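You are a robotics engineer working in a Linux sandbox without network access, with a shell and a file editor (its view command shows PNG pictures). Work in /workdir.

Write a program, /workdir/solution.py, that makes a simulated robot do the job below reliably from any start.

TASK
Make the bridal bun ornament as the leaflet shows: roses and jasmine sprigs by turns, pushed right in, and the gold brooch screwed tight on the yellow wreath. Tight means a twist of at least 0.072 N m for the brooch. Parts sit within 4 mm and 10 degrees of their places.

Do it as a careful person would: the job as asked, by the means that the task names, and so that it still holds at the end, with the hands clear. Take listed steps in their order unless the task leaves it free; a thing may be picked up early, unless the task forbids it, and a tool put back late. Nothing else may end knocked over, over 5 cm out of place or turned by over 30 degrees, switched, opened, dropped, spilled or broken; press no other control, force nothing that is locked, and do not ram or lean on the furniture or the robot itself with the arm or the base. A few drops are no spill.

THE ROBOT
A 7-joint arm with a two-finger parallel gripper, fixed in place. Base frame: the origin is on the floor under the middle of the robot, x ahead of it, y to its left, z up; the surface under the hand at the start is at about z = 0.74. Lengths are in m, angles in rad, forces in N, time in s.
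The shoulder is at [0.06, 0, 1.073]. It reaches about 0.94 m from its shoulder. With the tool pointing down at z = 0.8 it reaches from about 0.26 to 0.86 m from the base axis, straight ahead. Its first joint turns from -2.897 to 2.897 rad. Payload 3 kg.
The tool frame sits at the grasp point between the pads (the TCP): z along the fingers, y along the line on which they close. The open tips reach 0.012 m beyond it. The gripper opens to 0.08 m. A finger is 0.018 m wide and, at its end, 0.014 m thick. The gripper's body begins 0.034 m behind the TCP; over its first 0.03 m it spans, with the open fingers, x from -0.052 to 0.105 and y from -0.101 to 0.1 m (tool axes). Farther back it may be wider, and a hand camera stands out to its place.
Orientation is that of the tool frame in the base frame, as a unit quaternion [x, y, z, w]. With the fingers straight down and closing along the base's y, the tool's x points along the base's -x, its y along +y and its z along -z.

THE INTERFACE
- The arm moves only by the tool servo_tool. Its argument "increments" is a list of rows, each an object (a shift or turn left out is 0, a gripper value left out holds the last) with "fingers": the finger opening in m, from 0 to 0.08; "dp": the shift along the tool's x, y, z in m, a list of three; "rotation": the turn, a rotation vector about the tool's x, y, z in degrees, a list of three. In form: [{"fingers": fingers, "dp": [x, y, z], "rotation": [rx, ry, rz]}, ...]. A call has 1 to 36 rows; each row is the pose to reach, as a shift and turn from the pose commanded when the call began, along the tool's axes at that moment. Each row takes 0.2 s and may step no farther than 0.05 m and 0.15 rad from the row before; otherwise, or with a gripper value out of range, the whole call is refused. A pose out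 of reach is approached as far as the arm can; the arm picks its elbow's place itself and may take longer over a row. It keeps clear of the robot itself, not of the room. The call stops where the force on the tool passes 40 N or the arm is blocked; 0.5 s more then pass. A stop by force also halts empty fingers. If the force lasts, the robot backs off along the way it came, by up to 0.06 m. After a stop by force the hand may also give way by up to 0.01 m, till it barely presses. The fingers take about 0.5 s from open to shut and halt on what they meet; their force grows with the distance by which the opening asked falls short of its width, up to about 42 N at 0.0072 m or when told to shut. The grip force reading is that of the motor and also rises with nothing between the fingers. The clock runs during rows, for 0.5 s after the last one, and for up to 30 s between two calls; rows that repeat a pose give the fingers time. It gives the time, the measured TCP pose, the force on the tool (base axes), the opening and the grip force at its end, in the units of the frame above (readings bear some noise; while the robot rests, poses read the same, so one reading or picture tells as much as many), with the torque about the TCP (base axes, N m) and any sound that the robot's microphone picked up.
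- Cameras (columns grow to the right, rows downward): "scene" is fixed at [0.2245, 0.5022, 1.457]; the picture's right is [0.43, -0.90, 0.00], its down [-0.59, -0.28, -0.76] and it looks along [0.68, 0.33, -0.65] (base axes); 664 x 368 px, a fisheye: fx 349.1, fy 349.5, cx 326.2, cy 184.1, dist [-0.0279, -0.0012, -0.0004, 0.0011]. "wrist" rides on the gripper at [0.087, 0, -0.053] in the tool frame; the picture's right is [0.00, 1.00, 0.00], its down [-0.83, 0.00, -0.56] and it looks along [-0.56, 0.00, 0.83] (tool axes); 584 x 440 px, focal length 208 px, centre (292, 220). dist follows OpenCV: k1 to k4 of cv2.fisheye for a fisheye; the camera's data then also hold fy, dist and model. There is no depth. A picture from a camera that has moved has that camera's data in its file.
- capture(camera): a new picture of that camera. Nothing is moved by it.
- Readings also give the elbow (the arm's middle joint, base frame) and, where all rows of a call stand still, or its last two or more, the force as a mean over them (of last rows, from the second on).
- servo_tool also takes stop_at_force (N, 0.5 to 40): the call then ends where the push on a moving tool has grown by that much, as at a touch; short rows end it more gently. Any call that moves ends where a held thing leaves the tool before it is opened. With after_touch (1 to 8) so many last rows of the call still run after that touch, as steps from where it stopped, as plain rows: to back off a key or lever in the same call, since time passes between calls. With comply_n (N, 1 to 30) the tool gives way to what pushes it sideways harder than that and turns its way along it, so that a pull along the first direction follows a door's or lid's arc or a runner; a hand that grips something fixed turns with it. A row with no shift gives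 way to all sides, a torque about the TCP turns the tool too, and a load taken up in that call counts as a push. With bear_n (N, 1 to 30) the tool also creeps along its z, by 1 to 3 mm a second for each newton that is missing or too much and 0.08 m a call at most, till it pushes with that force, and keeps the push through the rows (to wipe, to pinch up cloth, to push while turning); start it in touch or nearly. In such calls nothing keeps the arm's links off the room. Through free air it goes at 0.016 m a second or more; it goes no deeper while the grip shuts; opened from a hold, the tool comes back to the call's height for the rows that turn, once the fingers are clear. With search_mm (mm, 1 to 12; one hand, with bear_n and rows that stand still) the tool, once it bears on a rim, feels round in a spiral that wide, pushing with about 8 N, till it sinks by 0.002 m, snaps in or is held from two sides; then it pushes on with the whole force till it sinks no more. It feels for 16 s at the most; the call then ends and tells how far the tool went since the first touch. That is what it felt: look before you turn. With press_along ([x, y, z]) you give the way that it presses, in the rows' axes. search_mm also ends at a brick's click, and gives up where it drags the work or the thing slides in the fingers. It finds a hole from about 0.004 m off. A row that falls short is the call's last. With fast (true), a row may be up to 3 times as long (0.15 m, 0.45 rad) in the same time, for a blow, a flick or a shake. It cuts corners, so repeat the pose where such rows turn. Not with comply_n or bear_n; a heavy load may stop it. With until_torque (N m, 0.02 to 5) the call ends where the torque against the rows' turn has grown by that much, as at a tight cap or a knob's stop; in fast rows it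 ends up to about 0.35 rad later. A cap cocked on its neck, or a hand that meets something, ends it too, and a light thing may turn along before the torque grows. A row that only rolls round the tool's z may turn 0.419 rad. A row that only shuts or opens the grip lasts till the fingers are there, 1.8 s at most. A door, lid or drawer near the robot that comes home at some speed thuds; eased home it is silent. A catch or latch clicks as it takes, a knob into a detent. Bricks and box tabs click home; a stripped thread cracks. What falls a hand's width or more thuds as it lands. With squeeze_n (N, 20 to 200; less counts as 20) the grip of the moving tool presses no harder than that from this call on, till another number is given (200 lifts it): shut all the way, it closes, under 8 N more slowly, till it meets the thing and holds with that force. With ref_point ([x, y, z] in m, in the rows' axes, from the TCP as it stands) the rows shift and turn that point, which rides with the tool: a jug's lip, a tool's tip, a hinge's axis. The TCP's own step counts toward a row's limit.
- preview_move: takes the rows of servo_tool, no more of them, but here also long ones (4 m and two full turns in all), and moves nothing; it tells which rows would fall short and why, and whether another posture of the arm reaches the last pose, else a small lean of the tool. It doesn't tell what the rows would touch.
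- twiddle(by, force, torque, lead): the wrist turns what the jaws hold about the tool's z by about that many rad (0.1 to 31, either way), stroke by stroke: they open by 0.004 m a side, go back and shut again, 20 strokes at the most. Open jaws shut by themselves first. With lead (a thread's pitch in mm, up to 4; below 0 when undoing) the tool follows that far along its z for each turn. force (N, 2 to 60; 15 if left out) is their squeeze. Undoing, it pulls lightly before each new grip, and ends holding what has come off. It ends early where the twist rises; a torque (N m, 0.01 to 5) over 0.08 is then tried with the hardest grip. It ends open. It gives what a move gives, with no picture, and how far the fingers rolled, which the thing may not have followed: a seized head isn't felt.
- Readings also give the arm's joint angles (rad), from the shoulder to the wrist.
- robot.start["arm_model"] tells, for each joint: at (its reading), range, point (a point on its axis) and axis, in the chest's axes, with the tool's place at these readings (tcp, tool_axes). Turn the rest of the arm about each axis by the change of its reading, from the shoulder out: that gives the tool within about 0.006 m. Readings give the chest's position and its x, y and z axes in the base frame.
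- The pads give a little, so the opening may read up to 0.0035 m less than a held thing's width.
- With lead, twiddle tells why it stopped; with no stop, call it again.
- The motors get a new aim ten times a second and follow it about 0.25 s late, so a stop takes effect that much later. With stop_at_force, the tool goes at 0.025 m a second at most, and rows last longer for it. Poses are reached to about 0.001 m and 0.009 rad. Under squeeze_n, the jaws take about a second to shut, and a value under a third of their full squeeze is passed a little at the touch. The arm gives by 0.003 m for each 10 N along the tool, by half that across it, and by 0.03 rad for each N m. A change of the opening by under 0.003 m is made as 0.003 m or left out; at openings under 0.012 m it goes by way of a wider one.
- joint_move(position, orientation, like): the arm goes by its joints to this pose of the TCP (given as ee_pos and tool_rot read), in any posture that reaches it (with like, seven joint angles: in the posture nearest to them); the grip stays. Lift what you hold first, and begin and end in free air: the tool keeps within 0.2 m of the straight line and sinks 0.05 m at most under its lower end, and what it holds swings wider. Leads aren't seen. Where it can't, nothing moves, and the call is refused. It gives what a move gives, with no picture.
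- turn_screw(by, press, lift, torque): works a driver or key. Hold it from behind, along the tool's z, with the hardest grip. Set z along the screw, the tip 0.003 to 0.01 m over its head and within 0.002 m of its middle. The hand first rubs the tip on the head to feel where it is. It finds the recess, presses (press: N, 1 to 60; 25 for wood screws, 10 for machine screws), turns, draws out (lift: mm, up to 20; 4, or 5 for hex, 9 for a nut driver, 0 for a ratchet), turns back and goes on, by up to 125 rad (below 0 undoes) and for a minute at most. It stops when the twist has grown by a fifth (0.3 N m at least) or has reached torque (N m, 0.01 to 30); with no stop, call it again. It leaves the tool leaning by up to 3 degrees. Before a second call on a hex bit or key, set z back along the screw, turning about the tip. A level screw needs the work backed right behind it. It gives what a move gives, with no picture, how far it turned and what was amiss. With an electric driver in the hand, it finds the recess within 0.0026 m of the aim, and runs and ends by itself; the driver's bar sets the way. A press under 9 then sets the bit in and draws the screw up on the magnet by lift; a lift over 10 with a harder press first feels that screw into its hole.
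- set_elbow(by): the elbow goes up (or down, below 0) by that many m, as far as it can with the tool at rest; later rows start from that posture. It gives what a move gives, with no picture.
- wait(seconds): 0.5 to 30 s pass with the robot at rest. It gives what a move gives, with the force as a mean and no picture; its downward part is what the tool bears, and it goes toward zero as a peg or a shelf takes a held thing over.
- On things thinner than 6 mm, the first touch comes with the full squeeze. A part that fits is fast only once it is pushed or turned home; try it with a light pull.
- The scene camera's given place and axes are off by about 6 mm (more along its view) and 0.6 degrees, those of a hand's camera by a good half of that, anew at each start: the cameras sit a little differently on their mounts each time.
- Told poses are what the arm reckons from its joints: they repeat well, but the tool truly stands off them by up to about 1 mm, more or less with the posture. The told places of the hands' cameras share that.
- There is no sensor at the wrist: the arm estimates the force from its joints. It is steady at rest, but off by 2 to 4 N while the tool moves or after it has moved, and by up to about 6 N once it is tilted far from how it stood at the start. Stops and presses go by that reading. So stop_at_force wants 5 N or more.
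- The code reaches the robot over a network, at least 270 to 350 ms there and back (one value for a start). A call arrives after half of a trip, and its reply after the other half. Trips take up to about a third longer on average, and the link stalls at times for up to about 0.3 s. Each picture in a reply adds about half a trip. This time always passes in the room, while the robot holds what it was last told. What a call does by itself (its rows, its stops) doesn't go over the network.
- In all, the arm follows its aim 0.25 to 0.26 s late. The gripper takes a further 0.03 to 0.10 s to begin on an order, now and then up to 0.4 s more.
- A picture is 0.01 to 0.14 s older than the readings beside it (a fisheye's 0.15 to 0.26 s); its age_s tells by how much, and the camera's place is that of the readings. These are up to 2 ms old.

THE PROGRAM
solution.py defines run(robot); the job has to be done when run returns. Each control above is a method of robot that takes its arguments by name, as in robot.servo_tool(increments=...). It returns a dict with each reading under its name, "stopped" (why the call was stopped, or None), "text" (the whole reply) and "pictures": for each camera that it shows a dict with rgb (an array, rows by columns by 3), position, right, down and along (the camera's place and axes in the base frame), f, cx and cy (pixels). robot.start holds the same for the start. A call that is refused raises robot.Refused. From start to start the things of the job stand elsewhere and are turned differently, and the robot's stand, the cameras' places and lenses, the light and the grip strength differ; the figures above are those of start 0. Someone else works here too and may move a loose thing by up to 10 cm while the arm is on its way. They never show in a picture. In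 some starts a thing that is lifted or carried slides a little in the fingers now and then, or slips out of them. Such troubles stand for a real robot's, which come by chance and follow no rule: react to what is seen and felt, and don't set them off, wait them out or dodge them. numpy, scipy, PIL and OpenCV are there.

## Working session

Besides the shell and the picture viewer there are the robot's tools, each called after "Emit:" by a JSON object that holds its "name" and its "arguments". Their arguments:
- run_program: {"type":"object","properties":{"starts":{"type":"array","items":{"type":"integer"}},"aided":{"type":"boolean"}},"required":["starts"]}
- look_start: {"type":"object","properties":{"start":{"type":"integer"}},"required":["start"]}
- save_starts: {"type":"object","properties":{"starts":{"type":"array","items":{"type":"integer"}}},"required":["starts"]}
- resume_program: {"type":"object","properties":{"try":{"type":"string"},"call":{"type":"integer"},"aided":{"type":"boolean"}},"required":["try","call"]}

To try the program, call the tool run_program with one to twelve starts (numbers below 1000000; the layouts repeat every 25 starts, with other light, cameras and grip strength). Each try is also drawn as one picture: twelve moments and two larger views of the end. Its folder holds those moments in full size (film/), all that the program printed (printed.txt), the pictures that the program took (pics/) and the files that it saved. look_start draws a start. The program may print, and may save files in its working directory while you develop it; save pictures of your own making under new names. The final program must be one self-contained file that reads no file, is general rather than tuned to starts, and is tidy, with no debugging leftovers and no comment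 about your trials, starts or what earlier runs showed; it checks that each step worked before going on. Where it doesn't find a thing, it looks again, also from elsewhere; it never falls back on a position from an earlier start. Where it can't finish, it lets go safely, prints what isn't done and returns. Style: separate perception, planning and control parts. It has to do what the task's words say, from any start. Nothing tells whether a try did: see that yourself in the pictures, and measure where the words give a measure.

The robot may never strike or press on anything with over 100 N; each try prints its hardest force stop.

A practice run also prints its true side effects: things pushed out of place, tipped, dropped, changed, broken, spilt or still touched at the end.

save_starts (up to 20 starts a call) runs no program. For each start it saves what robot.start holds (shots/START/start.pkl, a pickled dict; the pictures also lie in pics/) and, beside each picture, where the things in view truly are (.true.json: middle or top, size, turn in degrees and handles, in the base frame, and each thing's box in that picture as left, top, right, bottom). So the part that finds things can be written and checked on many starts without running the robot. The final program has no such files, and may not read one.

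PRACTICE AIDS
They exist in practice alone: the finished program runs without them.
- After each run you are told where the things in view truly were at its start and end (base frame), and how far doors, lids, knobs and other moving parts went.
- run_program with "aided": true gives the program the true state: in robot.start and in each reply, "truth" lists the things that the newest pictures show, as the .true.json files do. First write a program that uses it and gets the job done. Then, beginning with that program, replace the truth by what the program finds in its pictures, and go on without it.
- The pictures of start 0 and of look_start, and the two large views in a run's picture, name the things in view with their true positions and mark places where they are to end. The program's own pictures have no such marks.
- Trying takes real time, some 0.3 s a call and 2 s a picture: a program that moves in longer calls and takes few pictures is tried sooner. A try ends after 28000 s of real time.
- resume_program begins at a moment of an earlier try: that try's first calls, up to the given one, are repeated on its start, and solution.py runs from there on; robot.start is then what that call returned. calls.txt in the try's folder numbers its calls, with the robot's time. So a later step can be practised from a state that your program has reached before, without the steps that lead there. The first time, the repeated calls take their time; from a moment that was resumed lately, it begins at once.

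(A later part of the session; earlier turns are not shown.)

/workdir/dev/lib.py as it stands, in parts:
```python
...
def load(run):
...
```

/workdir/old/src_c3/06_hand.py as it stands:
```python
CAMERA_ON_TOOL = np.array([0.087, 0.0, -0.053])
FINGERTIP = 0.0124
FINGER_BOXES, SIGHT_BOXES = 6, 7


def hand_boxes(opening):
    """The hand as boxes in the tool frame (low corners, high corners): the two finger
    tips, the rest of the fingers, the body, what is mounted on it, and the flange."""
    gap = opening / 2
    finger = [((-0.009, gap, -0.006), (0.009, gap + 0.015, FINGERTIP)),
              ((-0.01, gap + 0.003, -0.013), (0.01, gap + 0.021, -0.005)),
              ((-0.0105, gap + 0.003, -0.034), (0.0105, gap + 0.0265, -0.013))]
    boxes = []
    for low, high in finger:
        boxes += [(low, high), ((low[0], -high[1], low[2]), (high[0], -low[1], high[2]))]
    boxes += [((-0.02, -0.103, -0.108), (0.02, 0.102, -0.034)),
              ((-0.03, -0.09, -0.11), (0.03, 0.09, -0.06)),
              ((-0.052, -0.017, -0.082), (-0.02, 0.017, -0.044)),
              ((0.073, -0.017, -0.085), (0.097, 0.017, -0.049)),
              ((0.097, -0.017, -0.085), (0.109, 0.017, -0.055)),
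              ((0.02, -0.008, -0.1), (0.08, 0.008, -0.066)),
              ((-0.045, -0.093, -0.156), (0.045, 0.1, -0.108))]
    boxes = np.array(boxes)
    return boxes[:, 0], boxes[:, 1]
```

```bash
cd /workdir; cat src/12_scene.py
```

```text
@dataclass(eq=False)
class Part:
    """A loose part: the middle of what is gripped, and its axis towards its show side."""
    kind: str
    centre: np.ndarray
    axis: np.ndarray

    def at(self, place):
        return self.centre + np.multiply.outer(place, self.axis)

    def raised(self, by):
        return Part(self.kind, self.at(by), self.axis)

    def height_over(self, other):
        return float((self.centre - other.centre) @ other.axis)

    def moved(self, pose):
        return Part(self.kind, carry(pose, self.centre), pose[:3, :3] @ self.axis)

    @cached_property
    def balls(self):
        """Balls (x, y, z, radius) that fill the part."""
        plane = np.array([*across(self.axis), self.axis])
        return np.array([[*(self.at(place) + spread * spoke), radius]
                         for place, spread, radius, count in BULK[self.kind]
                         for spoke in heading(np.arange(count) * 2 * np.pi / count) @ plane])


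@dataclass
class Bench:
    """What stays put: the frames of the board and the bun, the table's left, right and front
    edges in the board's frame, the frame at the middle of the leaflet's foot, and the spots
    where other things lie."""
    board: np.ndarray
    bun: np.ndarray
    edges: tuple = (-0.45, 0.45, -0.2)
    leaflet: np.ndarray = None
    clutter: np.ndarray = field(default_factory=lambda: np.zeros((0, 3)))

    @cached_property
    def fixtures(self):
        """Balls that fill the bun, the holders and the stands of the wreath and the brooch."""
        stands = [[*spot, 0.009] for spot in carry(self.board, STANDS)]
        return np.vstack([bun_balls(self.bun), holder_balls(self.board), stands])

    def floor_at(self, points):
        """The height of the board or the table under the points."""
        on_board = np.all(np.abs(local(self.board, points)[..., :2]) < BOARD_HALF, axis=-1)
        return self.board[2, 3] - BOARD_THICK * ~on_board

    def is_open(self, points, inset=-0.01):
        """Which points lie over the table, off the leaflet and off other things."""
        x, y, _ = np.moveaxis(local(self.board, points), -1, 0)
        free = (x > self.edges[0] + inset) & (x < self.edges[1] - inset) & (y > self.edges[2] + inset)
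        along, behind, _ = np.moveaxis(local(self.leaflet, points), -1, 0)
        free &= (np.abs(along) > LEAFLET_WIDTH / 2) | (behind < 0.002)
        if len(self.clutter):
            free &= KDTree(self.clutter[:, :2]).query(points[..., :2])[0] > 0.026
        return free


CELL, SWING_ARM = 0.0025, 0.03
TABLE_LEVELS, BUN_LEVELS = (-0.002, 0.012, 0.026, 0.042), (0.06, 0.075, 0.09)


def table_grid(board, height):
    """A level grid of points over the board and the table round it, indexed by x and y."""
    x, y = np.arange(-0.65, 0.65, CELL), np.arange(-0.3, 0.34, CELL)
    return carry(board, np.stack(np.meshgrid(x, y, [height], indexing="ij"), -1)[:, :, 0])


def seen_from_above(view, grid):
    coarse = view.shows(grid[::2, ::2]) & (angle_between(view.eye - grid[::2, ::2], UP) < 1.0)
    return np.kron(coarse, np.ones((2, 2)))[:grid.shape[0], :grid.shape[1]]


def disc(radius, cell=CELL):
    span = np.arange(-int(radius / cell), int(radius / cell) + 1) * cell
    return (np.hypot(*np.meshgrid(span, span)) <= radius).astype(np.uint8)


def largest_patch(mask):
    labels, count = ndimage.label(mask)
    return labels == 1 + np.argmax(np.bincount(labels.ravel())[1:]) if count else mask


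def large_patches(mask, area):
    labels, _ = ndimage.label(mask)
    return (labels > 0) & (np.bincount(labels.ravel())[labels] * CELL ** 2 > area)


def find_leaflet(flat, paper):
    """The leaflet's frame from the near edge of the paper; `flat` is the grid of the mask
    `paper` in the board's frame, and so is the result. None if no such edge shows."""
    paper = cv2.morphologyEx(np.uint8(paper & (flat[..., 1] > BOARD_HALF[1] + 0.008)),
                             cv2.MORPH_CLOSE, disc(0.005))
    paper = large_patches(paper, 0.002)
    columns = np.flatnonzero(paper.any(1))
    edge = flat[columns, paper[columns].argmax(1)]
    if len(edge) * CELL < LEAFLET_WIDTH / 2:
        return None
    best = None
    for yaw in np.radians(np.arange(-30, 30.1, 0.5)):
        depth = edge @ heading(yaw + np.pi / 2)
        close = np.abs(depth[:, None] - depth) < 0.003
        on_line = close[close.sum(1).argmax()]
        if best is None or on_line.sum() > best.sum():
            best = on_line
    foot = edge[best]
    if len(foot) * CELL < LEAFLET_WIDTH / 2:
        return None
    slope, offset = np.polyfit(foot[:, 0], foot[:, 1], 1)
    half = LEAFLET_WIDTH / 2 / np.hypot(1, slope)
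    covered = np.sum(np.abs(foot[:, 0] - flat[:, :1, 0]) < half + CELL, axis=1)
    x = flat[covered == covered.max(), 0, 0].mean()
    return frame(turn(np.arctan(slope) * UP), [x, offset + slope * x - CELL, -BOARD_THICK])


def assumed_leaflet(board):
    """Where to fear the leaflet while it hasn't been seen: right behind the board."""
    return board @ frame(np.eye(3), [0.0, BOARD_HALF[1] + 0.02, -BOARD_THICK])


def behind_leaflet(eye, points, leaflet, margin):
    eye, points = local(leaflet, eye), local(leaflet, points)
    facing = np.array([0.0, np.cos(LEAFLET_LEAN), -np.sin(LEAFLET_LEAN)])
    depth, eye_depth = points @ facing + margin, eye @ facing + margin
    share = -eye_depth / np.maximum(depth - eye_depth, 1e-6)
    along = eye[0] + share * (points[..., 0] - eye[0])
    return (depth > 0) & (np.abs(along) < LEAFLET_WIDTH / 2 + 2 * margin)


def survey_bench(views, board, bun):
    """Maps the table's edges, the leaflet and whatever else lies on the table."""
    grid = table_grid(board, -BOARD_THICK)
    flat = local(board, grid)
    seen = np.array([seen_from_above(view, grid) for view in views])

    def shown(tint):
        shades = [view.sample(grid, view.tints[tint]) for view in views]
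        return (seen * shades).sum(0) / np.maximum(seen.sum(0), 1)

    wood, paper = shown("wood"), shown("white")
    on_board = np.all(np.abs(flat[..., :2]) < BOARD_HALF + 0.02, axis=-1)
    table = largest_patch(cv2.morphologyEx(np.uint8((wood > 0.4) | on_board), cv2.MORPH_OPEN,
                                           disc(0.008)) > 0)
    xs = flat[table.sum(1) * CELL > 0.1, 0, 0]
    ys = flat[0, table.sum(0) * CELL > 0.4, 1]
    leaflet = find_leaflet(flat, (paper > 0.6) & (np.abs(flat[..., 0]) < BOARD_HALF[0] + 0.05))
    bench = Bench(board, bun, (xs[0], xs[-1], ys[0]),
                  assumed_leaflet(board) if leaflet is None else board @ leaflet)
    seen = seen * [~behind_leaflet(view.eye, grid, bench.leaflet, 0.006) for view in views]
    foreign = (shown("wood") < 0.3) & seen.any(0) & ~on_board & bench.is_open(grid)
    large = large_patches(cv2.morphologyEx(np.uint8(foreign), cv2.MORPH_OPEN, disc(0.008)), 0.005)
    bench.clutter = grid[::8, ::8][large[::8, ::8]]
    return bench


def bun_balls(bun):
    """Balls (x, y, z, radius) that fill the bun, its base and its post."""
    def ring(count, spread, height, radius):
        centres = heading(np.arange(count) * 2 * np.pi / count) * spread + height * UP
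        return np.column_stack([carry(bun, centres), np.full(count, radius)])
    return np.vstack([ring(20, 0.028, 0.028, 0.034), ring(1, 0.0, 0.014, 0.05),
                      ring(28, 0.06, 0.004, 0.009)]
                     + [ring(1, 0.0, POST_HEIGHT - drop, 0.003) for drop in (0.002, 0.007, 0.012)])


def holder_balls(board):
    """Balls that fill the holders."""
    sides = heading(np.arange(6) * np.pi / 3) * 0.006 - 0.003 * UP
    one = np.vstack([np.column_stack([sides, np.full(6, 0.004)]),
                     [[0, 0, -0.01, 0.0095], [0, 0, -0.02, 0.0095]]])
    return np.vstack([one + [*top, 0.0] for top in carry(board, HOLDERS)])


def behind_balls(eye, points, balls):
    """Which points one of the balls hides from the eye."""
    ways = points - eye
    lengths = norm(ways)[..., None]
    offsets = balls[:, :3] - eye
    along = np.minimum((ways / lengths) @ offsets.T, lengths)
    reach = 2 * along * ((ways / lengths) @ offsets.T) - along ** 2
    return np.any((np.sum(offsets ** 2, 1) - reach < balls[:, 3] ** 2) & (along > 0), axis=-1)


def in_sight(view, points, bench, others):
    """Which points neither the hand, the bun, the holders nor the other parts hide."""
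    balls = np.vstack([bench.fixtures, *(part.balls for part in others)])
    middle = points.reshape(-1, 3).mean(0)
    spread = norm(points - middle).max()
    near = norm(np.cross(balls[:, :3] - view.eye, unit(middle - view.eye))) < spread + balls[:, 3]
    return view.shows(points) & ~behind_balls(view.eye, points, balls[near])


def plain_backdrop(view, bench):
    """The mask of pixels that look at bare table or board, where a part would stand out."""
    if view.backdrop is None:
        rows, columns = view.rgb.shape[:2]
        pixels = np.stack(np.meshgrid(np.arange(0, columns, 2), np.arange(0, rows, 2)), -1) + 0.5
        ground = view.on_level(pixels, bench.board[2, 3] - BOARD_THICK)
        plain = (bench.is_open(ground, 0.003) & view.shows(ground)
                 & ~behind_leaflet(view.eye, ground, bench.leaflet, 0.002))
        view.backdrop = cv2.resize(np.float32(plain), (columns, rows))
    return view.backdrop


def ring_mean(image, inner, outer, cell=CELL):
    kernel = np.float32(disc(outer, cell))
    if inner > 0:
        hole = disc(inner, cell)
        kernel -= np.pad(hole, (len(kernel) - len(hole)) // 2)
    return cv2.filter2D(np.float32(image), -1, kernel / kernel.sum())


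def find_bun(views, board, rotation, taken=()):
    """The bun's frame, roughly: where a large round thing hides the board, and turned from
    the given rotation so that the most eyelets show."""
    grid = table_grid(board, 0.02)
    seen = np.array([seen_from_above(view, grid) for view in views])
    hidden = (seen * [~is_blue(view.sample(grid)) for view in views]).sum(0) / np.maximum(seen.sum(0), 1)
    score = ring_mean(hidden, 0.0, 0.06) - ring_mean(hidden, 0.07, 0.085)
    score[np.any(np.abs(local(board, grid)[..., :2]) > BOARD_HALF - 0.03, axis=-1)] = -1.0
    spot = grid[np.unravel_index(score.argmax(), score.shape)] - 0.02 * UP
    return max((frame(rotation @ turn(yaw * UP), spot) for yaw in np.radians([0, -9, 9, 18])),
               key=lambda bun: sum(len(bun_marks(view, bun, 0.005, taken)) for view in views))


class Layers:
    """The views' tints laid over each other on a few levels above the board."""

    def __init__(self, views, bench, heights):
        self.bench, self.levels = bench, []
        for height in heights:
            grid = table_grid(bench.board, height)
            sums = {tint: np.zeros((2, *grid.shape[:2]), np.float32)
                    for tint in ("red", "white", "yellow", "green")}
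            for view in views:
                pixels = np.float32(view.project(grid))
                weight = seen_from_above(view, grid) * unit(view.eye - grid)[..., 2] ** 4
                plain = weight * cv2.remap(plain_backdrop(view, bench), pixels, None, cv2.INTER_LINEAR)
                for tint, total in sums.items():
                    trust = weight if tint == "green" else plain
                    total += [trust * cv2.remap(view.tints[tint], pixels, None, cv2.INTER_LINEAR), trust]
            self.levels.append((grid, sums))

    def peaks(self, pattern, least):
        """The spots where the views agree on a round pattern, best first, as (score, point).
        The pattern is a list of (weight, tint, inner radius, outer radius)."""
        found, kept = [], []
        for grid, sums in self.levels:
            score = sum(gain * ring_mean(sums[tint][0], inner, outer)
                        / np.maximum(ring_mean(sums[tint][1], inner, outer), 0.2)
                        for gain, tint, inner, outer in pattern)
            tops = np.argwhere((score == ndimage.maximum_filter(score, 7)) & (score > least))
            found += [(score[i, j], grid[i, j]) for i, j in tops]
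        for score, point in sorted(found, key=lambda peak: -peak[0]):
            if self.bench.is_open(point) and all(norm((point - other)[:2]) > 0.016 for _, other in kept):
                kept.append((score, point))
        return kept


class Window:
    """A view's tints on a square round a point, to try many poses of a pin against."""
    CELL, HALF = 0.001, 60

    def __init__(self, view, bench, kind, point, others):
        self.eye, self.span = view.eye, norm(point - view.eye)
        self.axes = np.array([*across(unit(point - view.eye)), unit(point - view.eye)])
        steps = np.arange(-self.HALF, self.HALF + 1) * self.CELL
        grid = point + np.stack(np.meshgrid(steps, steps, indexing="ij"), -1) @ self.axes[:2]
        clear = cv2.resize(np.float32(in_sight(view, grid[::3, ::3], bench, others)), grid.shape[:2])
        bloom, green, stalk = (view.sample(grid, view.tints[tint])
                               for tint in (OUTLINES[kind][-1][0], "green", "stalk"))
        plain = clear * view.sample(grid, plain_backdrop(view, bench))
        beyond = 0.7 * ring_mean(plain * bloom, 0.015, 0.019, self.CELL)
        self.head = ring_mean(clear * (bloom - 0.4), 0.0, 0.011, self.CELL) - beyond
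        self.head_cover = ring_mean(clear * green, 0.0, 0.011, self.CELL)
        self.calyx = ring_mean(clear * (green - 0.3), 0.0, 0.005, self.CELL)
        stalk = clear * np.minimum(1.5 * stalk, 1.0)
        self.stem = (ndimage.gaussian_filter(stalk - 0.15 * clear, 1.0)
                     - ring_mean(stalk, 0.003, 0.005, self.CELL))

    def read(self, image, inner):
        cells = np.rint(inner[..., :2] / inner[..., 2:] * self.span / self.CELL).astype(int)
        cells = np.clip(cells + self.HALF, 0, 2 * self.HALF)
        return image[cells[..., 0], cells[..., 1]]

    def support(self, centres, axes):
        """How well the tints bear out each pin."""
        places = np.array([-0.014, -0.023, -0.026, -0.029, -0.032, -0.035, -0.038, -0.04])
        centres, axes = (centres - self.eye) @ self.axes.T, axes @ self.axes.T
        stalks = axes[:, None] * places[:, None]
        shown = (stalks[..., 2] < 0) | (norm(stalks[..., :2]) > 0.0115)
        stem = np.mean(shown[:, 1:] * self.read(self.stem, centres[:, None] + stalks[:, 1:]), axis=1)
        calyx = shown[:, 0] * self.read(self.calyx, centres + stalks[:, 0])
        head = self.read(self.head, centres) + ramp(axes[:, 2], 0.3, 1) * self.read(self.head_cover, centres)
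        return head + 0.6 * calyx + norm(axes[:, :2]) * stem


def guess_pin(views, bench, kind, point, place, others):
    """The pin that best bears out the views and has the given place on its axis near `point`."""
    windows = [Window(view, bench, kind, point, others) for view in views]
    chance = np.random.default_rng(0)
    points, axes = point[None], UP[None]
    for scatter, swing, kept in ((0.004, 100.0, 150), (0.003, 0.2, 60), (0.002, 0.1, 25), (0.001, 0.05, 1)):
        parents = chance.integers(len(points), size=3000)
        points = points[parents] + chance.normal(0, scatter, (3000, 3))
        axes = unit(axes[parents] + chance.normal(0, swing, (3000, 3)))
        centres, tips = points - place * axes, points + (PIN_TIP - place) * axes
        sunk = (np.maximum(bench.floor_at(centres) + 0.007 - centres[:, 2], 0)
                + np.maximum(bench.floor_at(tips) - tips[:, 2], 0))
        support = np.average([window.support(centres, axes) for window in windows], axis=0,
                             weights=[1 / window.span for window in windows])
        best = np.argsort(np.minimum(20 * sunk, 0.08) - support)[:kept]
        points, axes = points[best], axes[best]
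    return Part(kind, points[0] - place * axes[0], axes[0])


def outline_of(view, part):
    """Points on the part's outline as the view shows it: for each tint the points in
    space and the outward normals in the picture."""
    first, second = across(part.axis)
    angles = np.linspace(0, 2 * np.pi, 36, endpoint=False)
    spokes = np.outer(np.cos(angles), first) + np.outer(np.sin(angles), second)
    pieces = []
    for tint, profile in OUTLINES[part.kind]:
        cloud = np.vstack([part.at(place) + radius * spokes for place, radius in profile])
        hull = cloud[cv2.convexHull(np.float32(view.project(cloud)), returnPoints=False).ravel()]
        corners = view.project(hull)
        sides = np.roll(corners, -1, 0) - corners
        normals = unit(sides[:, ::-1] * [1, -1])
        length = np.concatenate([[0.0], np.cumsum(norm(sides))])
        steps = np.arange(0.0, length[-1], 1.2)
        k = np.searchsorted(length, steps, side="right") - 1
        share = ((steps - length[k]) / norm(sides)[k])[:, None]
        pieces.append((tint, hull[k] + share * (np.roll(hull, -1, 0) - hull)[k], normals[k],
                       corners, normals))
    bloom_first = (view.eye - part.at(-0.009)) @ part.axis > 0
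    outlines = []
    for index, (tint, points, normals, _, _) in enumerate(pieces):
        beyond = view.project(points) + normals
        keep = np.ones(len(points), bool)
        for other, (other_tint, _, _, corners, faces) in enumerate(pieces):
            if other != index and (other_tint == tint or (other > index) == bloom_first):
                keep &= np.max(beyond @ faces.T - np.sum(corners * faces, 1), axis=1) > 0.5
        outlines.append((tint, points[keep], normals[keep]))
    return outlines


def edge_offsets(view, tint, pixels, normals, reach):
    """How far along each normal the tint truly ends (pixels), and how surely."""
    step, lag = 0.5, 3
    offsets = np.arange(-reach - lag * step, reach + (lag + 0.5) * step, step)
    where = pixels[:, None] + offsets[:, None] * normals[:, None]
    shade = view.at_pixels(where, view.tints[tint])
    change = norm(ndimage.gaussian_filter1d(view.at_pixels(where), 1.2, axis=1, order=1))
    fall = np.maximum(shade[:, :-2 * lag] - shade[:, 2 * lag:], 0)
    nearness = np.exp(-0.5 * (offsets[lag:-lag] / reach) ** 2)
    best = np.argmax(fall * np.sqrt(change[:, lag:-lag]) * nearness, axis=1)
    rows = np.arange(len(pixels))
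    window = best[:, None] + np.arange(2 * lag + 1)
    ridge = change[rows[:, None], window]
    ridge = np.maximum(ridge - 0.7 * ridge.max(1, keepdims=True), 0) + 1e-9
    return np.sum(ridge * offsets[window], 1) / ridge.sum(1), ramp(fall[rows, best], 0.1, 0.4)


def outline_gaps(view, part, bench, others, reach):
    """How the edges in a view bear on a pin's pose, for each piece of its outline that shows:
    (is it the stalk, how each point moves with the pose, its gap, its weight, its agreement)."""
    scale = view.focal / norm(view.eye - part.centre)
    for tint, points, normals in outline_of(view, part):
        clear = in_sight(view, points, bench, others) if len(points) else np.zeros(0, bool)
        if tint == "white":
            clear &= view.sample(points, plain_backdrop(view, bench)) > 0.9
        if clear.any():
            points, normals = points[clear], normals[clear]
            pixels, span = view.project(points), max(reach * scale, 2.0)
            gaps, sure = edge_offsets(view, tint, pixels, normals, span)
            moves = [*np.eye(3), *(np.cross(swing, points - part.centre) / SWING_ARM
                                   for swing in across(part.axis))]
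            slopes = np.column_stack([np.sum((view.project(points + 1e-4 * move) - pixels) * normals, 1)
                                      for move in moves]) / 1e-4
            noise = 0.4 + (0.0002 if tint == "stalk" else 0.0006) * scale
            weights = np.sqrt(sure / (1 + (gaps / max(noise, 0.4 * span)) ** 2)) / noise
            yield tint == "stalk", slopes, gaps, weights, sure * (np.abs(gaps) < 0.6 + 2 * noise)


def fit_pin(views, part, bench, others=(), leash=(1.0, 1.0), reaches=(5, 5, 4, 3, 2, 1.5, 1.5)):
    """Fits a pin's outline to the edges in the views, within `reaches` (mm) of it. `leash` says
    how readily it shifts and swings from where it is. Gives the pin, the shares of the head's
    and the stalk's outline that were found, and the number of views that bear it out."""
    first, shares, witnesses = part, [0.0, 0.0], 0
    for reach in reaches:
        pieces = [list(outline_gaps(view, part, bench, others, reach / 1000)) for view in views]
        if not any(pieces):
            break
        is_stalk, slopes, gaps, weights, hits = zip(*sum(pieces, []))
        swings = np.array(across(part.axis))
        strayed = np.append(part.centre - first.centre,
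                            swings @ np.cross(first.axis, part.axis) * SWING_ARM)
        weights, pull = np.concatenate(weights), 1 / np.repeat(leash, (3, 2))
        design = np.vstack([np.vstack(slopes) * weights[:, None], np.diag(pull), np.eye(5) / 0.003])
        wanted = np.concatenate([np.concatenate(gaps) * weights, -pull * strayed, np.zeros(5)])
        change = np.linalg.lstsq(design, wanted, rcond=None)[0]
        part = Part(part.kind, part.centre + change[:3], turn(change[3:] @ swings / SWING_ARM) @ part.axis)
        is_stalk, hits = np.repeat(is_stalk, list(map(len, hits))), np.concatenate(hits)
        shares = [hits[mask].sum() / max(mask.sum(), 1) for mask in (~is_stalk, is_stalk)]
        witnesses = sum(sum(piece[4].sum() for piece in seen) * norm(view.eye - part.centre) / view.focal > 0.015
                        for view, seen in zip(views, pieces))
    return part, *shares, witnesses


def confirm_pin(views, bench, guess, others):
    """The pin that the views show near the guess; None if they show none."""
    pin, head, stalk, witnesses = fit_pin(views, guess, bench, others)
    if pin.axis[2] > 0.94 and head > 0.8:
        pin, stalk = fit_pin(views, replace(pin, axis=UP), bench, others, (1.0, 1e-6), (2, 1.5))[0], 1.0
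    apart = all(norm(pin.centre - other.centre) > 0.018 for other in others)
    return pin if apart and witnesses > 1 and head > 0.65 and stalk > 0.6 else None


def locate_pin(views, bench, kind, point, place, others):
    """The pin that has the given place on its axis near `point`; None if the views show none."""
    views = nearest_views(views, point)
    if len(views) < 2:
        return None
    return confirm_pin(views, bench, guess_pin(views, bench, kind, point, place, others), others)


def find_pins(views, layers, others):
    """The further loose pins that the views show, found by their heads or else by their calyxes."""
    leads, pins = [], []
    for kind, pieces in OUTLINES.items():
        tint = pieces[-1][0]
        pattern = [(1.0, tint, 0.0, 0.009), (-0.8, tint, 0.018, 0.023), (0.5, "green", 0.0, 0.007)]
        leads += [(score, kind, point, 0.0) for score, point in layers.peaks(pattern, 0.45)[:14]]
    leads.sort(key=lambda lead: -lead[0])
    calyxes = layers.peaks([(1.0, "green", 0.0, 0.004), (-1.0, "green", 0.012, 0.018)], 0.3)[:16]
    leads += [(score, kind, point, -0.014) for score, point in calyxes for kind in OUTLINES]
    for _, kind, point, place in leads:
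        known = others + pins
        explained = any(np.any(norm(part.balls[:, :3] - point) < part.balls[:, 3] + 0.006) for part in known)
        x, y, z = local(layers.bench.bun, point)
        if not explained and (np.hypot(x, y) < 0.07) == (z > EYELET_HEIGHT):
            pin = locate_pin(views, layers.bench, kind, point, place, known)
            pins += [] if pin is None else [pin]
    return pins


def triangulate(eyes, points):
    """The point nearest to the rays from the eyes through the points, and each ray's miss."""
    ways = unit(np.array(points) - eyes)
    squash = np.eye(3) - ways[:, :, None] * ways[:, None]
    weights = (0.1 / norm(np.array(points) - eyes)[:, None, None]) ** 2
    middle = np.mean(points, 0)
    pulls = (weights * squash @ (np.array(points) - middle)[..., None]).sum(0)[:, 0]
    point = middle + np.linalg.solve((weights * squash).sum(0) + 1e-4 * np.eye(3), pulls)
    return point, norm(np.cross(ways, point - eyes))


def fit_disc(views, part):
    """The wreath or the brooch placed by the round edges on its top; None unless two views agree."""
    for reach in (0.007, 0.002):
        sights = [(view, find_circle(view, part.centre, part.axis, radius, reach, contrast))
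                  for view in views for radius, contrast in TOP_EDGES[part.kind]]
        sights = [(view, seen) for view, seen in sights if seen is not None]
        if len({view for view, _ in sights}) < 2:
            return None
        centre, misses = triangulate([view.eye for view, _ in sights], [seen for _, seen in sights])
        part = replace(part, centre=centre)
    return part if np.median(misses) < 0.001 else None


def nearest_views(views, point):
    return sorted((view for view in views if view.shows(point)),
                  key=lambda view: norm(view.eye - point))[:6]


def find_disc(views, layers, kind):
    """The wreath or the brooch where the views show it, else None."""
    for (_, centre), rise in product(layers.peaks(FACES[kind], 1.0)[:3], (0.0, 0.007, -0.006)):
        part = fit_disc(nearest_views(views, centre), Part(kind, centre + rise * UP, UP))
        if part is not None:
            return part
    return None


def find_parts(views, bench, known=(), heights=TABLE_LEVELS):
    """The parts that the views show at about these heights, besides the known ones."""
    layers = Layers(views, bench, heights)
    discs = [find_disc(views, layers, kind) for kind in FACES if all(part.kind != kind for part in known)]
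    discs = [part for part in discs if part is not None]
    return discs + find_pins(views, layers, [*known, *discs])


def find_again(views, bench, part, others):
    """A known part as the views show it now; None if it is no longer about there."""
    if part.kind in FACES:
        return fit_disc(views, part)
    return (locate_pin(views, bench, part.kind, part.centre, 0.0, others)
            or confirm_pin(views, bench, part, others))


def glimpse(view, bench, part, others):
    """A part as one view shows it close to where it is expected; None if it isn't there."""
    if part.kind in FACES:
        sights = (find_circle(view, part.centre, part.axis, radius, 0.004, contrast)
                  for radius, contrast in TOP_EDGES[part.kind])
        return next((replace(part, centre=seen) for seen in sights if seen is not None), None)
    pin, head, stalk, _ = fit_pin([view], part, bench, others, (0.0005, 0.0007), (4, 3, 2, 1.5, 1.5))
    return pin if max(head, stalk) > 0.6 else None


def slide_between(before, after, held, bench, others):
    """How far a held pin has slid back along its axis from one view to the next, told by the
    pattern of its head and calyx; None if that pattern isn't found again."""
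    side = unit(np.cross(held.axis, CAMERA_ON_TOOL - held.centre))
    places, angles = grid_of(np.arange(-0.022, HEAD_TOP + 0.001, 0.0007), np.linspace(0.6, np.pi - 0.6, 17))
    radii = np.interp(places, *np.transpose([ring for _, profile in OUTLINES[held.kind] for ring in profile]))
    skin = held.at(places) + radii[:, None] * heading(angles) @ [side, np.cross(side, held.axis), held.axis]
    skin = skin[in_sight(before, carry(before.tool, skin), bench, others)]
    slides, asides = grid_of(np.arange(-0.003, 0.012, 0.0004), np.linspace(-0.002, 0.002, 9))
    tries = carry(after.tool, skin + (np.outer(slides, held.axis) + np.outer(asides, side))[:, None])
    weights = in_sight(after, tries, bench, others)[..., None]

    def pattern(view, points):
        shades = np.sqrt(view.sample(points)) * weights
        mean = shades.sum(1, keepdims=True) / np.maximum(weights.sum(1, keepdims=True), 1)
        return unit((shades - weights * mean).reshape(len(tries), -1))

    likeness = np.sum(pattern(before, carry(before.tool, skin)) * pattern(after, tries), axis=1)
    likeness[weights.sum((1, 2)) < 150] = 0.0
    return slides[likeness.argmax()] if likeness.max() > 0.5 else None


def find_seated(views, bench, home, others):
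    """The part that the views show in a seat, right home or not; None if they show none there."""
    for part in map(home.raised, (0.0, 0.007, 0.014, 0.021)):
        if part.kind in FACES:
            part = fit_disc(views, part)
        else:
            part, head, _, witnesses = fit_pin(views, part, bench, others, (1.0, 1e-6))
            if head < 0.6 or witnesses < 2 or not all(shows_colour(view, part) for view in views):
                continue
        if part is not None and norm(np.cross(part.centre - home.centre, home.axis)) < 0.008:
            return part
    return None


def shows_colour(view, part):
    """Whether the part's own colour shows where it should be."""
    _, tint, inner, outer = FACES[part.kind][0] if part.kind in FACES else (1, OUTLINES[part.kind][-1][0], 0, 0.009)
    plane = np.array(across(part.axis if part.kind in FACES else unit(view.eye - part.centre)))
    points = part.centre + (inner + outer) / 2 * heading(np.arange(24) * np.pi / 12)[:, :2] @ plane
    return np.mean(view.sample(points, np.maximum(view.tints[tint], view.tints["green"]))) > 0.4
```

```bash
cd /workdir; sed -n '/^def find_circle/,$p' src/10_view.py; cat dev/v2.py
```

```text
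def find_circle(view, centre, normal, radius, reach, contrast):
    """The middle of a round edge near `centre`, in the circle's plane, or None.
    `contrast` weighs the colours so that the inside is brighter than the outside."""
    first, second = across(normal)
    angles = np.linspace(0, 2 * np.pi, 32, endpoint=False)
    spokes = np.column_stack([np.cos(angles), np.sin(angles)])
    plane = np.array([first, second])
    if not view.shows(centre + radius * spokes @ plane).all():
        return None
    if angle_between(view.eye - centre, normal) > np.radians(60):
        return None
    step = 0.00025
    half = int((radius + reach + 0.003) / step)
    grid = np.stack(np.meshgrid(*[np.arange(-half, half + 1) * step] * 2, indexing="ij"), -1)
    patch = ndimage.gaussian_filter(view.sample(centre + grid @ plane) @ np.array(contrast), 1.2)
    slope = np.stack(np.gradient(patch), -1)
    soft = slope / np.sqrt(norm(slope)[..., None] + 0.5)
    span = int(reach / step)
    votes = np.zeros((2 * span + 1, 2 * span + 1))
    for spoke in spokes:
        i, j = np.round(half - span + spoke * radius / step).astype(int)
        votes -= soft[i:i + 2 * span + 1, j:j + 2 * span + 1] @ spoke
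    middle = (np.array(np.unravel_index(votes.argmax(), votes.shape)) - span) * step
    radii = radius + np.linspace(-0.0015, 0.0015, 31)
    design = np.column_stack([spokes, np.ones(len(spokes))])
    for _ in range(2):
        where = (middle + radii[None, :, None] * spokes[:, None]) / step + half
        fall = -sum(spokes[:, k:k + 1] * ndimage.map_coordinates(
            slope[..., k], [where[..., 0], where[..., 1]], order=1) for k in (0, 1))
        peak = np.maximum(fall - 0.6 * fall.max(1, keepdims=True), 0) + 1e-9
        edges = peak @ radii / peak.sum(1)
        good = fall.max(1) > 0.6
        for limit in (0.0008, 0.0005, 0.0005):
            if good.sum() < 20:
                return None
            fit = np.linalg.lstsq(design[good], edges[good], rcond=None)[0]
            good = (fall.max(1) > 0.6) & (np.abs(design @ fit - edges) < limit)
        middle = middle + fit[:2]
    if abs(fit[2] - radius) > 0.0008:
        return None
    return centre + middle @ plane


def eyelets():
    """The eyelets' mouths and outward axes in the bun's frame."""
    outward = heading(np.arange(10) * np.pi / 5)
    return (outward * EYELET_RING + UP * EYELET_HEIGHT,
            outward * np.sin(EYELET_LEAN) + UP * np.cos(EYELET_LEAN))


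def bun_marks(view, bun, reach, taken=()):
    """Sightings (view, point in the bun's frame, pixel) of the eyelets and the plate, as far as
    their seats are not taken."""
    circles = dict(enumerate(zip(*eyelets(), [EYELET_RIM] * 10)), wreath=(PLATE_HEIGHT * UP, UP, PLATE_RADIUS))
    marks = []
    for seat, (middle, axis, radius) in circles.items():
        if seat not in taken and norm(view.eye - bun[:3, 3]) < 0.32:
            seen = find_circle(view, carry(bun, middle), bun[:3, :3] @ axis, radius, reach, (0.7, 0.3, 0.0))
            if seen is not None:
                marks.append((view, middle, view.project(seen)))
    return marks


def holder_marks(view, board, reach):
    """Sightings (view, point in the board's frame, pixel) of the holders' bores."""
    marks = []
    for top in HOLDERS:
        if norm(carry(board, top) - view.eye) < 0.33:
            seen = find_circle(view, carry(board, top), UP, HOLDER_BORE, reach, (-0.6, -0.4, 0.0))
            if seen is not None:
                marks.append((view, top, view.project(seen)))
    return marks


def nudged(pose, change):
    """A level frame shifted along its own axes and turned about the vertical."""
    return pose @ frame(turn(change[3] * UP), change[:3])


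def mark_errors(marks, pose):
    return np.ravel([view.project(carry(pose, point)) - pixel for view, point, pixel in marks])


def refit(pose, sight, least):
    """A level frame placed anew by the marks that `sight(frame, reach)` finds; None unless
    the least number of them agree."""
    for reach in (0.01, 0.002):
        marks = sight(pose, reach)
        if len(marks) < least:
            return None
        pose = nudged(pose, least_squares(
            lambda x: np.append(mark_errors(marks, nudged(pose, x)), x / [0.02, 0.02, 0.0002, 0.1]),
            np.zeros(4), loss="cauchy", x_scale=0.001).x)
    return pose if np.median(np.abs(mark_errors(marks, pose))) < 0.8 else None


def calibrate(camera, views, board, bun):
    """Finds the camera's mounting error, and with it the frames of the board and the bun,
    from the holders and eyelets as seen from several sides. None if they don't agree."""
    change = np.zeros(14)
    slack = np.array([0.01] * 3 + [0.015] * 3 + [0.05, 0.05, 0.002, 0.05] * 2)

    def apply(x):
        camera.correction = frame(turn(x[3:6]), x[:3])
        return nudged(board, x[6:10]), nudged(bun, x[10:])

    def errors(x):
        new_board, new_bun = apply(x)
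        return np.concatenate([mark_errors(bores, new_board), mark_errors(mouths, new_bun),
                               x / slack])

    for reach, scale in ((0.012, 1.5), (0.003, 0.5)):
        new_board, new_bun = apply(change)
        bores = [mark for view in views for mark in holder_marks(view, new_board, reach)]
        mouths = [mark for view in views for mark in bun_marks(view, new_bun, reach)]
        if len(bores) < 12 or len(mouths) < 20:
            return None
        change = least_squares(errors, change, loss="cauchy", f_scale=scale, x_scale=0.001).x
    return apply(change) if np.median(np.abs(errors(change))) < 0.5 else None


exec(open('/workdir/dev/lib.py').read())
run=sys.argv[1];V,B,P,arm=full(run);L=pickle.load(open(f'/workdir/runs/{run}/log.pkl','rb'))
ims=[crop(V[k],carry(L[k][1]['bun'],[0,0,.06]),[],r=0.075,n=500) for k in map(int,sys.argv[2:])]
mont(ims,2,'m1.png')
```

View /workdir/runs/034_start27/film.png

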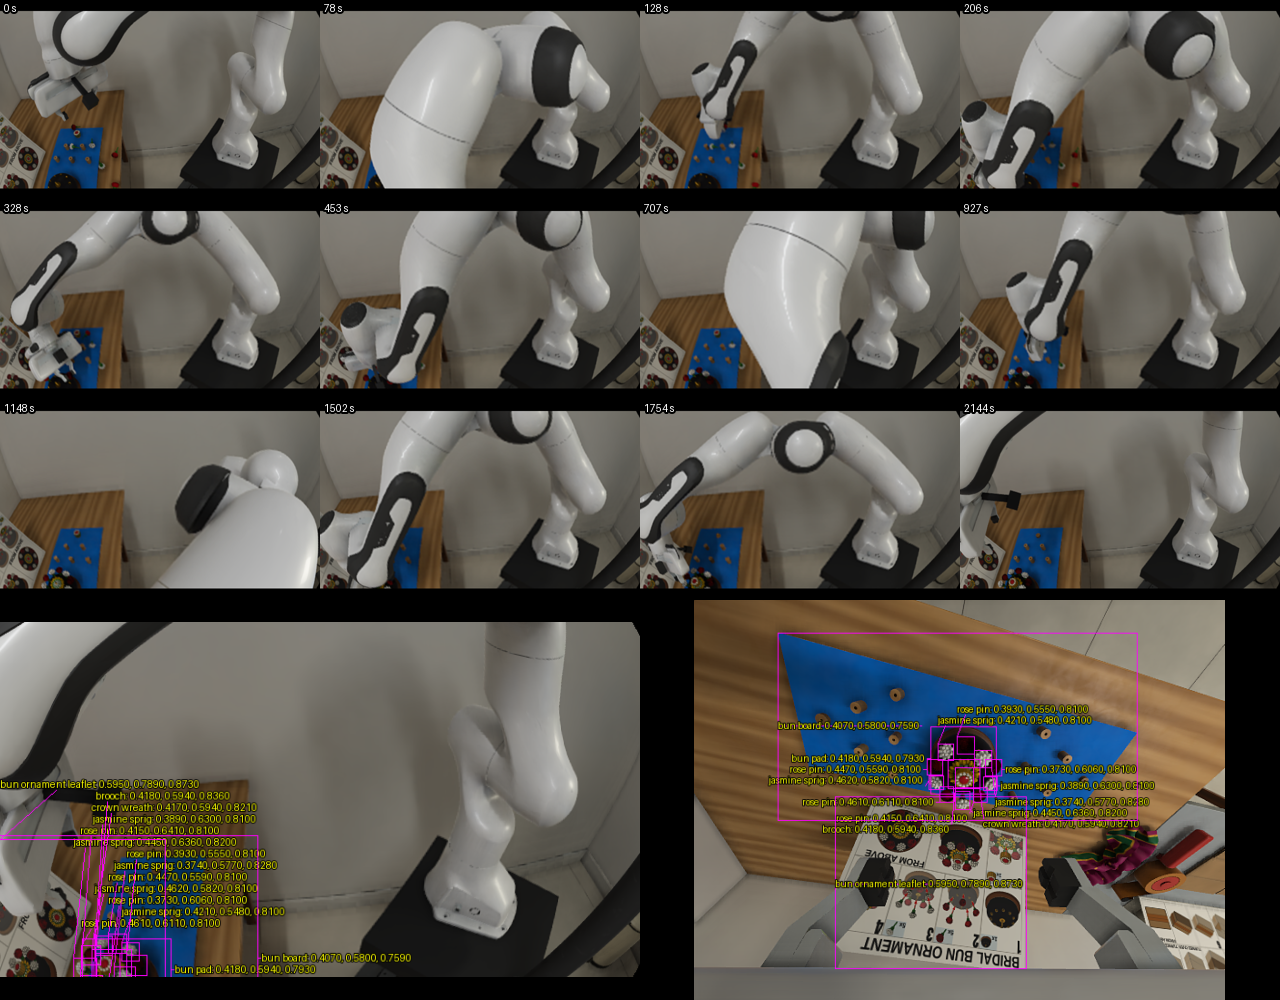

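```bash
cd /workdir; sed -n '1,/^def find_circle/p' src/10_view.py | sed -n '/^class View/,$p' | head -110; cat src/05_geom.py | grep -A3 '^def ' | grep -v '^--' | head -70 | cut -c1-130; python3 - <<'E'
import pickle
for r in ('030_start4','031_start4','032_start4','027_start0'):
    L=pickle.load(open(f'runs/{r}/log.pkl','rb'));print(r,[(i,t,len(o['taken'])) for i,(t,o) in enumerate(L) if t=='sight_bun'])
E
```

```text
class View:
    """A picture of the wrist camera with the means to measure in it."""

    def __init__(self, picture, camera, tool, opening):
        self.rgb = np.asarray(picture["rgb"], np.float32)
        axes = np.column_stack([picture["right"], picture["down"], picture["along"]])
        self.told = frame(Rotation.from_matrix(axes).as_matrix(), picture["position"])
        self.focal = float(picture["f"])
        self.middle = np.array([picture["cx"], picture["cy"]]) - 0.5
        self.camera, self.tool, self.opening = camera, tool, opening
        self.backdrop = None

    @property
    def pose(self):
        return self.told @ self.camera.correction

    @cached_property
    def tints(self):
        return self.camera.tints(self.rgb)

    @property
    def eye(self):
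        return self.pose[:3, 3]

    def project(self, points):
        inner = local(self.pose, points)
        return self.middle + self.focal * inner[..., :2] / np.maximum(inner[..., 2:], 1e-3)

    def rays(self, pixels):
        flat = (np.asarray(pixels, float) - self.middle) / self.focal
        return unit(np.concatenate([flat, np.ones_like(flat[..., :1])], -1)) @ self.pose[:3, :3].T

    def on_level(self, pixels, height):
        """Where the pixels' rays meet a level plane."""
        rays, eye = self.rays(pixels), self.eye
        return eye + rays * (height - eye[2]) / np.minimum(rays[..., 2:], -1e-3)

    def at_pixels(self, pixels, image=None):
        image = self.rgb if image is None else image
        where = [pixels[..., 1], pixels[..., 0]]
        if image.ndim == 2:
            return ndimage.map_coordinates(image, where, order=1, mode="nearest")
        return np.stack([self.at_pixels(pixels, image[..., k]) for k in range(image.shape[2])], -1)

    def sample(self, points, image=None):
        return self.at_pixels(self.project(points), image)

    def shows(self, points):
        """Which points fall in the picture and are not behind the hand."""
        pixels = self.project(points)
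        inside = np.all((pixels > 3) & (pixels < np.array(self.rgb.shape[1::-1]) - 4), axis=-1)
        eye = local(self.tool, self.eye)
        return inside & ~hand_hides(eye, local(self.tool, points), self.opening)


class PinchedView(View):
    """A view for measuring a soft part that the fingers narrow to a share of its width."""

    def __init__(self, view, share):
        vars(self).update(vars(view))
        self.share, self.opening = share, view.opening / share

    def project(self, points):
        return super().project(carry(self.tool, local(self.tool, points) * [1.0, self.share, 1.0]))


def hand_hides(eye, points, opening):
    """Which points (tool frame) the fingers or the gripper's body hide from the camera."""
    low, high = hand_boxes(opening)
    way = (points - eye)[..., None, :]
    way = np.where(np.abs(way) < 1e-9, 1e-9, way)
    first = (low[:SIGHT_BOXES] - 0.001 - eye) / way
    second = (high[:SIGHT_BOXES] + 0.001 - eye) / way
    enter, leave = np.minimum(first, second).max(-1), np.maximum(first, second).min(-1)
    return np.any((enter < leave) & (enter < 1.0) & (leave > 0.0), axis=-1)


def is_blue(rgb):
    red, green, blue = np.moveaxis(rgb, -1, 0)
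    return (blue > 1.9 * red + 8) & (blue > 1.15 * green) & (green > red)


def find_board(view):
    """The board's frame and whether all of it shows; (None, False) if none of it does."""
    mask = cv2.morphologyEx(is_blue(view.rgb).astype(np.uint8), cv2.MORPH_OPEN, np.ones((3, 3)))
    count, labels, stats, _ = cv2.connectedComponentsWithStats(mask)
    top = TABLE_Z + BOARD_THICK
    for label in sorted(range(1, count), key=lambda k: -stats[k, cv2.CC_STAT_AREA])[:3]:
        points = view.on_level(np.argwhere(labels == label)[:, ::-1], top)
        corners = cv2.boxPoints(cv2.minAreaRect(np.float32(points[:, :2] * 1000))) / 1000
        long_side, short_side = sorted(np.diff(corners[:3], axis=0), key=lambda s: -norm(s))
        size, middle = norm(np.array([long_side, short_side])), corners.mean(0)
        if len(points) < 400 or norm(middle) > 1.2 or np.any(size > 2 * BOARD_HALF + 0.2):
            continue
        yaw = np.arctan2(long_side[1], long_side[0])
        if heading(yaw + np.pi / 2)[:2] @ middle < 0:
            yaw += np.pi
        whole = np.all(np.abs(size - 2 * BOARD_HALF) < 0.03)
        return frame(turn(yaw * UP), [*middle, top]), bool(whole)
    return None, False


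def find_circle(view, centre, normal, radius, reach, contrast):
def norm(v):
    return np.linalg.norm(v, axis=-1)


def unit(v):
    v = np.asarray(v, float)
    return v / np.maximum(norm(v), 1e-12)[..., None]

def turn(rotvec):
    return Rotation.from_rotvec(rotvec).as_matrix()


def rotvec_of(matrix):
    return Rotation.from_matrix(matrix).as_rotvec()


def angle_between(a, b):
    return np.arccos(np.clip(np.sum(unit(a) * unit(b), axis=-1), -1.0, 1.0))


def wrap(angle):
    return (angle + np.pi) % (2 * np.pi) - np.pi


def heading(angle):
    angle = np.asarray(angle, float)
    return np.stack([np.cos(angle), np.sin(angle), np.zeros_like(angle)], axis=-1)

def grid_of(*values):
    """All combinations of the values, as one array for each."""
    return np.reshape(np.meshgrid(*values), (len(values), -1))

def across(axis):
    """Two unit vectors square to an axis, the first of them level."""
    side = np.cross(UP, axis)
    side = unit(side) if norm(side) > 1e-6 else np.array([1.0, 0.0, 0.0])
def frame(rotation, position):
    rotation, position = np.asarray(rotation, float), np.asarray(position, float)
    pose = np.zeros(np.broadcast_shapes(rotation.shape[:-2], position.shape[:-1]) + (4, 4))
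    pose[..., :3, :3], pose[..., :3, 3], pose[..., 3, 3] = rotation, position, 1.0
def shifted(pose, shift):
    return frame(pose[..., :3, :3], pose[..., :3, 3] + shift)


def carry(pose, points):
    """Points given in a frame, expressed outside it."""
    return np.asarray(points, float) @ pose[:3, :3].T + pose[:3, 3]

def local(pose, points):
    """Points given outside a frame, expressed in it."""
    return (np.asarray(points, float) - pose[:3, 3]) @ pose[:3, :3]

def line(start, end, step):
    """The poses on the straight way to a pose, at most `step` apart, the start left out."""
    shift, swing = end[:3, 3] - start[:3, 3], rotvec_of(end[:3, :3] @ start[:3, :3].T)
    count = int(max(norm(shift), norm(swing) / 3) / step) + 1
def tool_rotation(yaw, lean=(0.0, 0.0, 0.0)):
    """The tool with its camera facing along `yaw` and its fingers swung towards the level
    vector `lean` by that vector's length."""
    return turn(np.cross(lean, UP)) @ turn(np.multiply.outer(yaw, UP)) @ TOOL_DOWN
def yaw_and_lean(rotation):
    fingers = rotation[..., :, 2]
    lean = unit(fingers * [1.0, 1.0, 0.0]) * angle_between(fingers, -UP)[..., None]
    upright = turn(-np.cross(lean, UP)) @ rotation @ TOOL_DOWN
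030_start4 []
031_start4 []
032_start4 []
027_start0 []
```

```bash
cd /workdir; python3 - <<'E'
import pickle
for r in ('031_start4','032_start4'):
    L=pickle.load(open(f'runs/{r}/log.pkl','rb'));print(r,[(i,t,len(o['taken'])) for i,(t,o) in enumerate(L)])
E
ls -la runs/029_start4 runs/033_start4 | grep pkl; cat src/06_hand.py; sed -n '1,/^class View/p' src/10_view.py | sed -n '8,60p'
```

```text
031_start4 [(0, 'tr', 5), (1, 'tr', 5), (2, 'tr', 5), (3, 'tr', 5), (4, 'tr', 5), (5, 'tr', 5), (6, 'tr', 5), (7, 'tr', 5), (8, 'tr', 5), (9, 'tr', 5), (10, 'tr', 5), (11, 'tr', 5)]
032_start4 [(0, 'tr', 5), (1, 'tr', 5), (2, 'tr', 5), (3, 'tr', 5), (4, 'tr', 5), (5, 'tr', 5), (6, 'tr', 5), (7, 'tr', 5), (8, 'tr', 5), (9, 'tr', 5), (10, 'tr', 5), (11, 'tr', 5), (12, 'tr', 5), (13, 'tr', 5), (14, 'tr', 5), (15, 'tr', 5), (16, 'tr', 5), (17, 'tr', 5), (18, 'tr', 5), (19, 'tr', 5), (20, 'tr', 5), (21, 'tr', 5)]
-rw-r--r--  1 agent agent    6018 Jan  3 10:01 world.pkl
-rw-r--r--  1 agent agent    5155 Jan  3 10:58 world.pkl
CAMERA_ON_TOOL = np.array([0.087, 0.0, -0.053])
FINGERTIP, PALM = 0.0124, -0.034
FINGER_BOXES, SIGHT_BOXES = 6, 7


def hand_boxes(opening):
    """The hand as boxes in the tool frame (low corners, high corners): the two finger
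    tips, the rest of the fingers, the body, what is mounted on it, and the flange."""
    gap = opening / 2
    finger = [((-0.009, gap, -0.006), (0.009, gap + 0.015, FINGERTIP)),
              ((-0.01, gap + 0.003, -0.013), (0.01, gap + 0.021, -0.005)),
              ((-0.0105, gap + 0.003, -0.034), (0.0105, gap + 0.0265, -0.013))]
    boxes = []
    for low, high in finger:
        boxes += [(low, high), ((low[0], -high[1], low[2]), (high[0], -low[1], high[2]))]
    boxes += [((-0.02, -0.103, -0.108), (0.02, 0.102, -0.034)),
              ((-0.03, -0.09, -0.11), (0.03, 0.09, -0.06)),
              ((-0.052, -0.017, -0.082), (-0.02, 0.017, -0.044)),
              ((0.073, -0.017, -0.085), (0.097, 0.017, -0.049)),
              ((0.097, -0.017, -0.085), (0.109, 0.017, -0.055)),
              ((0.02, -0.008, -0.1), (0.08, 0.008, -0.066)),
              ((-0.045, -0.093, -0.156), (0.045, 0.1, -0.108))]
    boxes = np.array(boxes)
    return boxes[:, 0], boxes[:, 1]



    def __init__(self):
        self.correction = np.eye(4)
        self.wood = np.array([190.0, 140.0, 80.0])
        self.blue = np.array([15.0, 105.0, 200.0])

    def learn_colours(self, view, board):
        grid = np.stack(np.meshgrid(np.linspace(-1, 1, 40), np.linspace(-1, 1, 20), [0.0]), -1)
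        grid = grid.reshape(-1, 3)
        rim = grid[np.abs(grid).max(1) == 1] * [*(BOARD_HALF + 0.04), 0] - BOARD_THICK * UP
        self.wood = np.median(view.sample(carry(board, rim)), 0)
        self.blue = np.median(view.sample(carry(board, grid * [*BOARD_HALF, 0])), 0)

    def unclipped(self, rgb):
        """The picture with the red restored where brightly lit wood has run out of it."""
        red, green, blue = np.moveaxis(rgb, -1, 0)
        wooden = (red > 242) & (np.abs(blue / (green + 1) - self.wood[2] / self.wood[1]) < 0.16)
        red = np.where(wooden, np.maximum(red, green * self.wood[0] / self.wood[1]), red)
        return np.stack([red, green, blue], -1)

    def tints(self, rgb):
        """How green, red, white, yellow and wooden each pixel is, from 0 to 1, and how like a
        stalk: green, or else a thin dark line, as a stem shows from afar."""
        level = np.median(rgb[is_blue(rgb), 2]) / self.blue[2] if is_blue(rgb).sum() > 5000 else 1.0
        rgb = self.unclipped(rgb) / np.clip(level, 0.6, 1.5)
        off_plane = np.cross(self.blue, self.wood)
        off_plane /= off_plane[1]
        unmix = np.linalg.pinv(np.array([self.wood, self.blue]))
        wood, blue = np.moveaxis(rgb @ unmix, -1, 0)
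        rgb = rgb * 140.0 / self.wood[1]
        excess = rgb @ off_plane
        r, g, b = np.moveaxis(rgb, -1, 0)
        grey = np.minimum(wood, blue / 0.5)
        tints = {"green": excess / (0.2 * g + 16) * ramp(g / (r + 1), 0.85, 1.0),
                 "red": ramp((r - 1.9 * g + 25) / (r + g + 20), 0.1, 0.55) * ramp(
                     (r + 25) / (b + 5), 1.2, 1.8),
                 "white": ramp(grey, 0.12, 0.45) * ramp(blue / (np.abs(wood) + 0.02), 0.14, 0.3),
                 "yellow": ramp(excess, 8, 25) * ramp(r / (g + 1), 0.95, 1.1),
                 "wood": ramp(wood, 0.1, 0.2) * ramp(-np.abs(blue) / (np.abs(wood) + 0.02), -0.2, -0.12)
                 * ramp(-np.abs(excess), -18, -12)}
        round_it = cv2.morphologyEx(np.float32(r + b), cv2.MORPH_CLOSE, np.ones((5, 5)))
        thin = ramp(1 - (r + b + 20) / (round_it + 20), 0.15, 0.5) * (1 - tints["white"])
        tints["stalk"] = np.maximum(tints["green"], 0.6 * thin)
        return {name: np.clip(tint, 0, 1).astype(np.float32) for name, tint in tints.items()}


def ramp(value, low, high):
    return np.clip((value - low) / (high - low), 0.0, 1.0)


class View:
```

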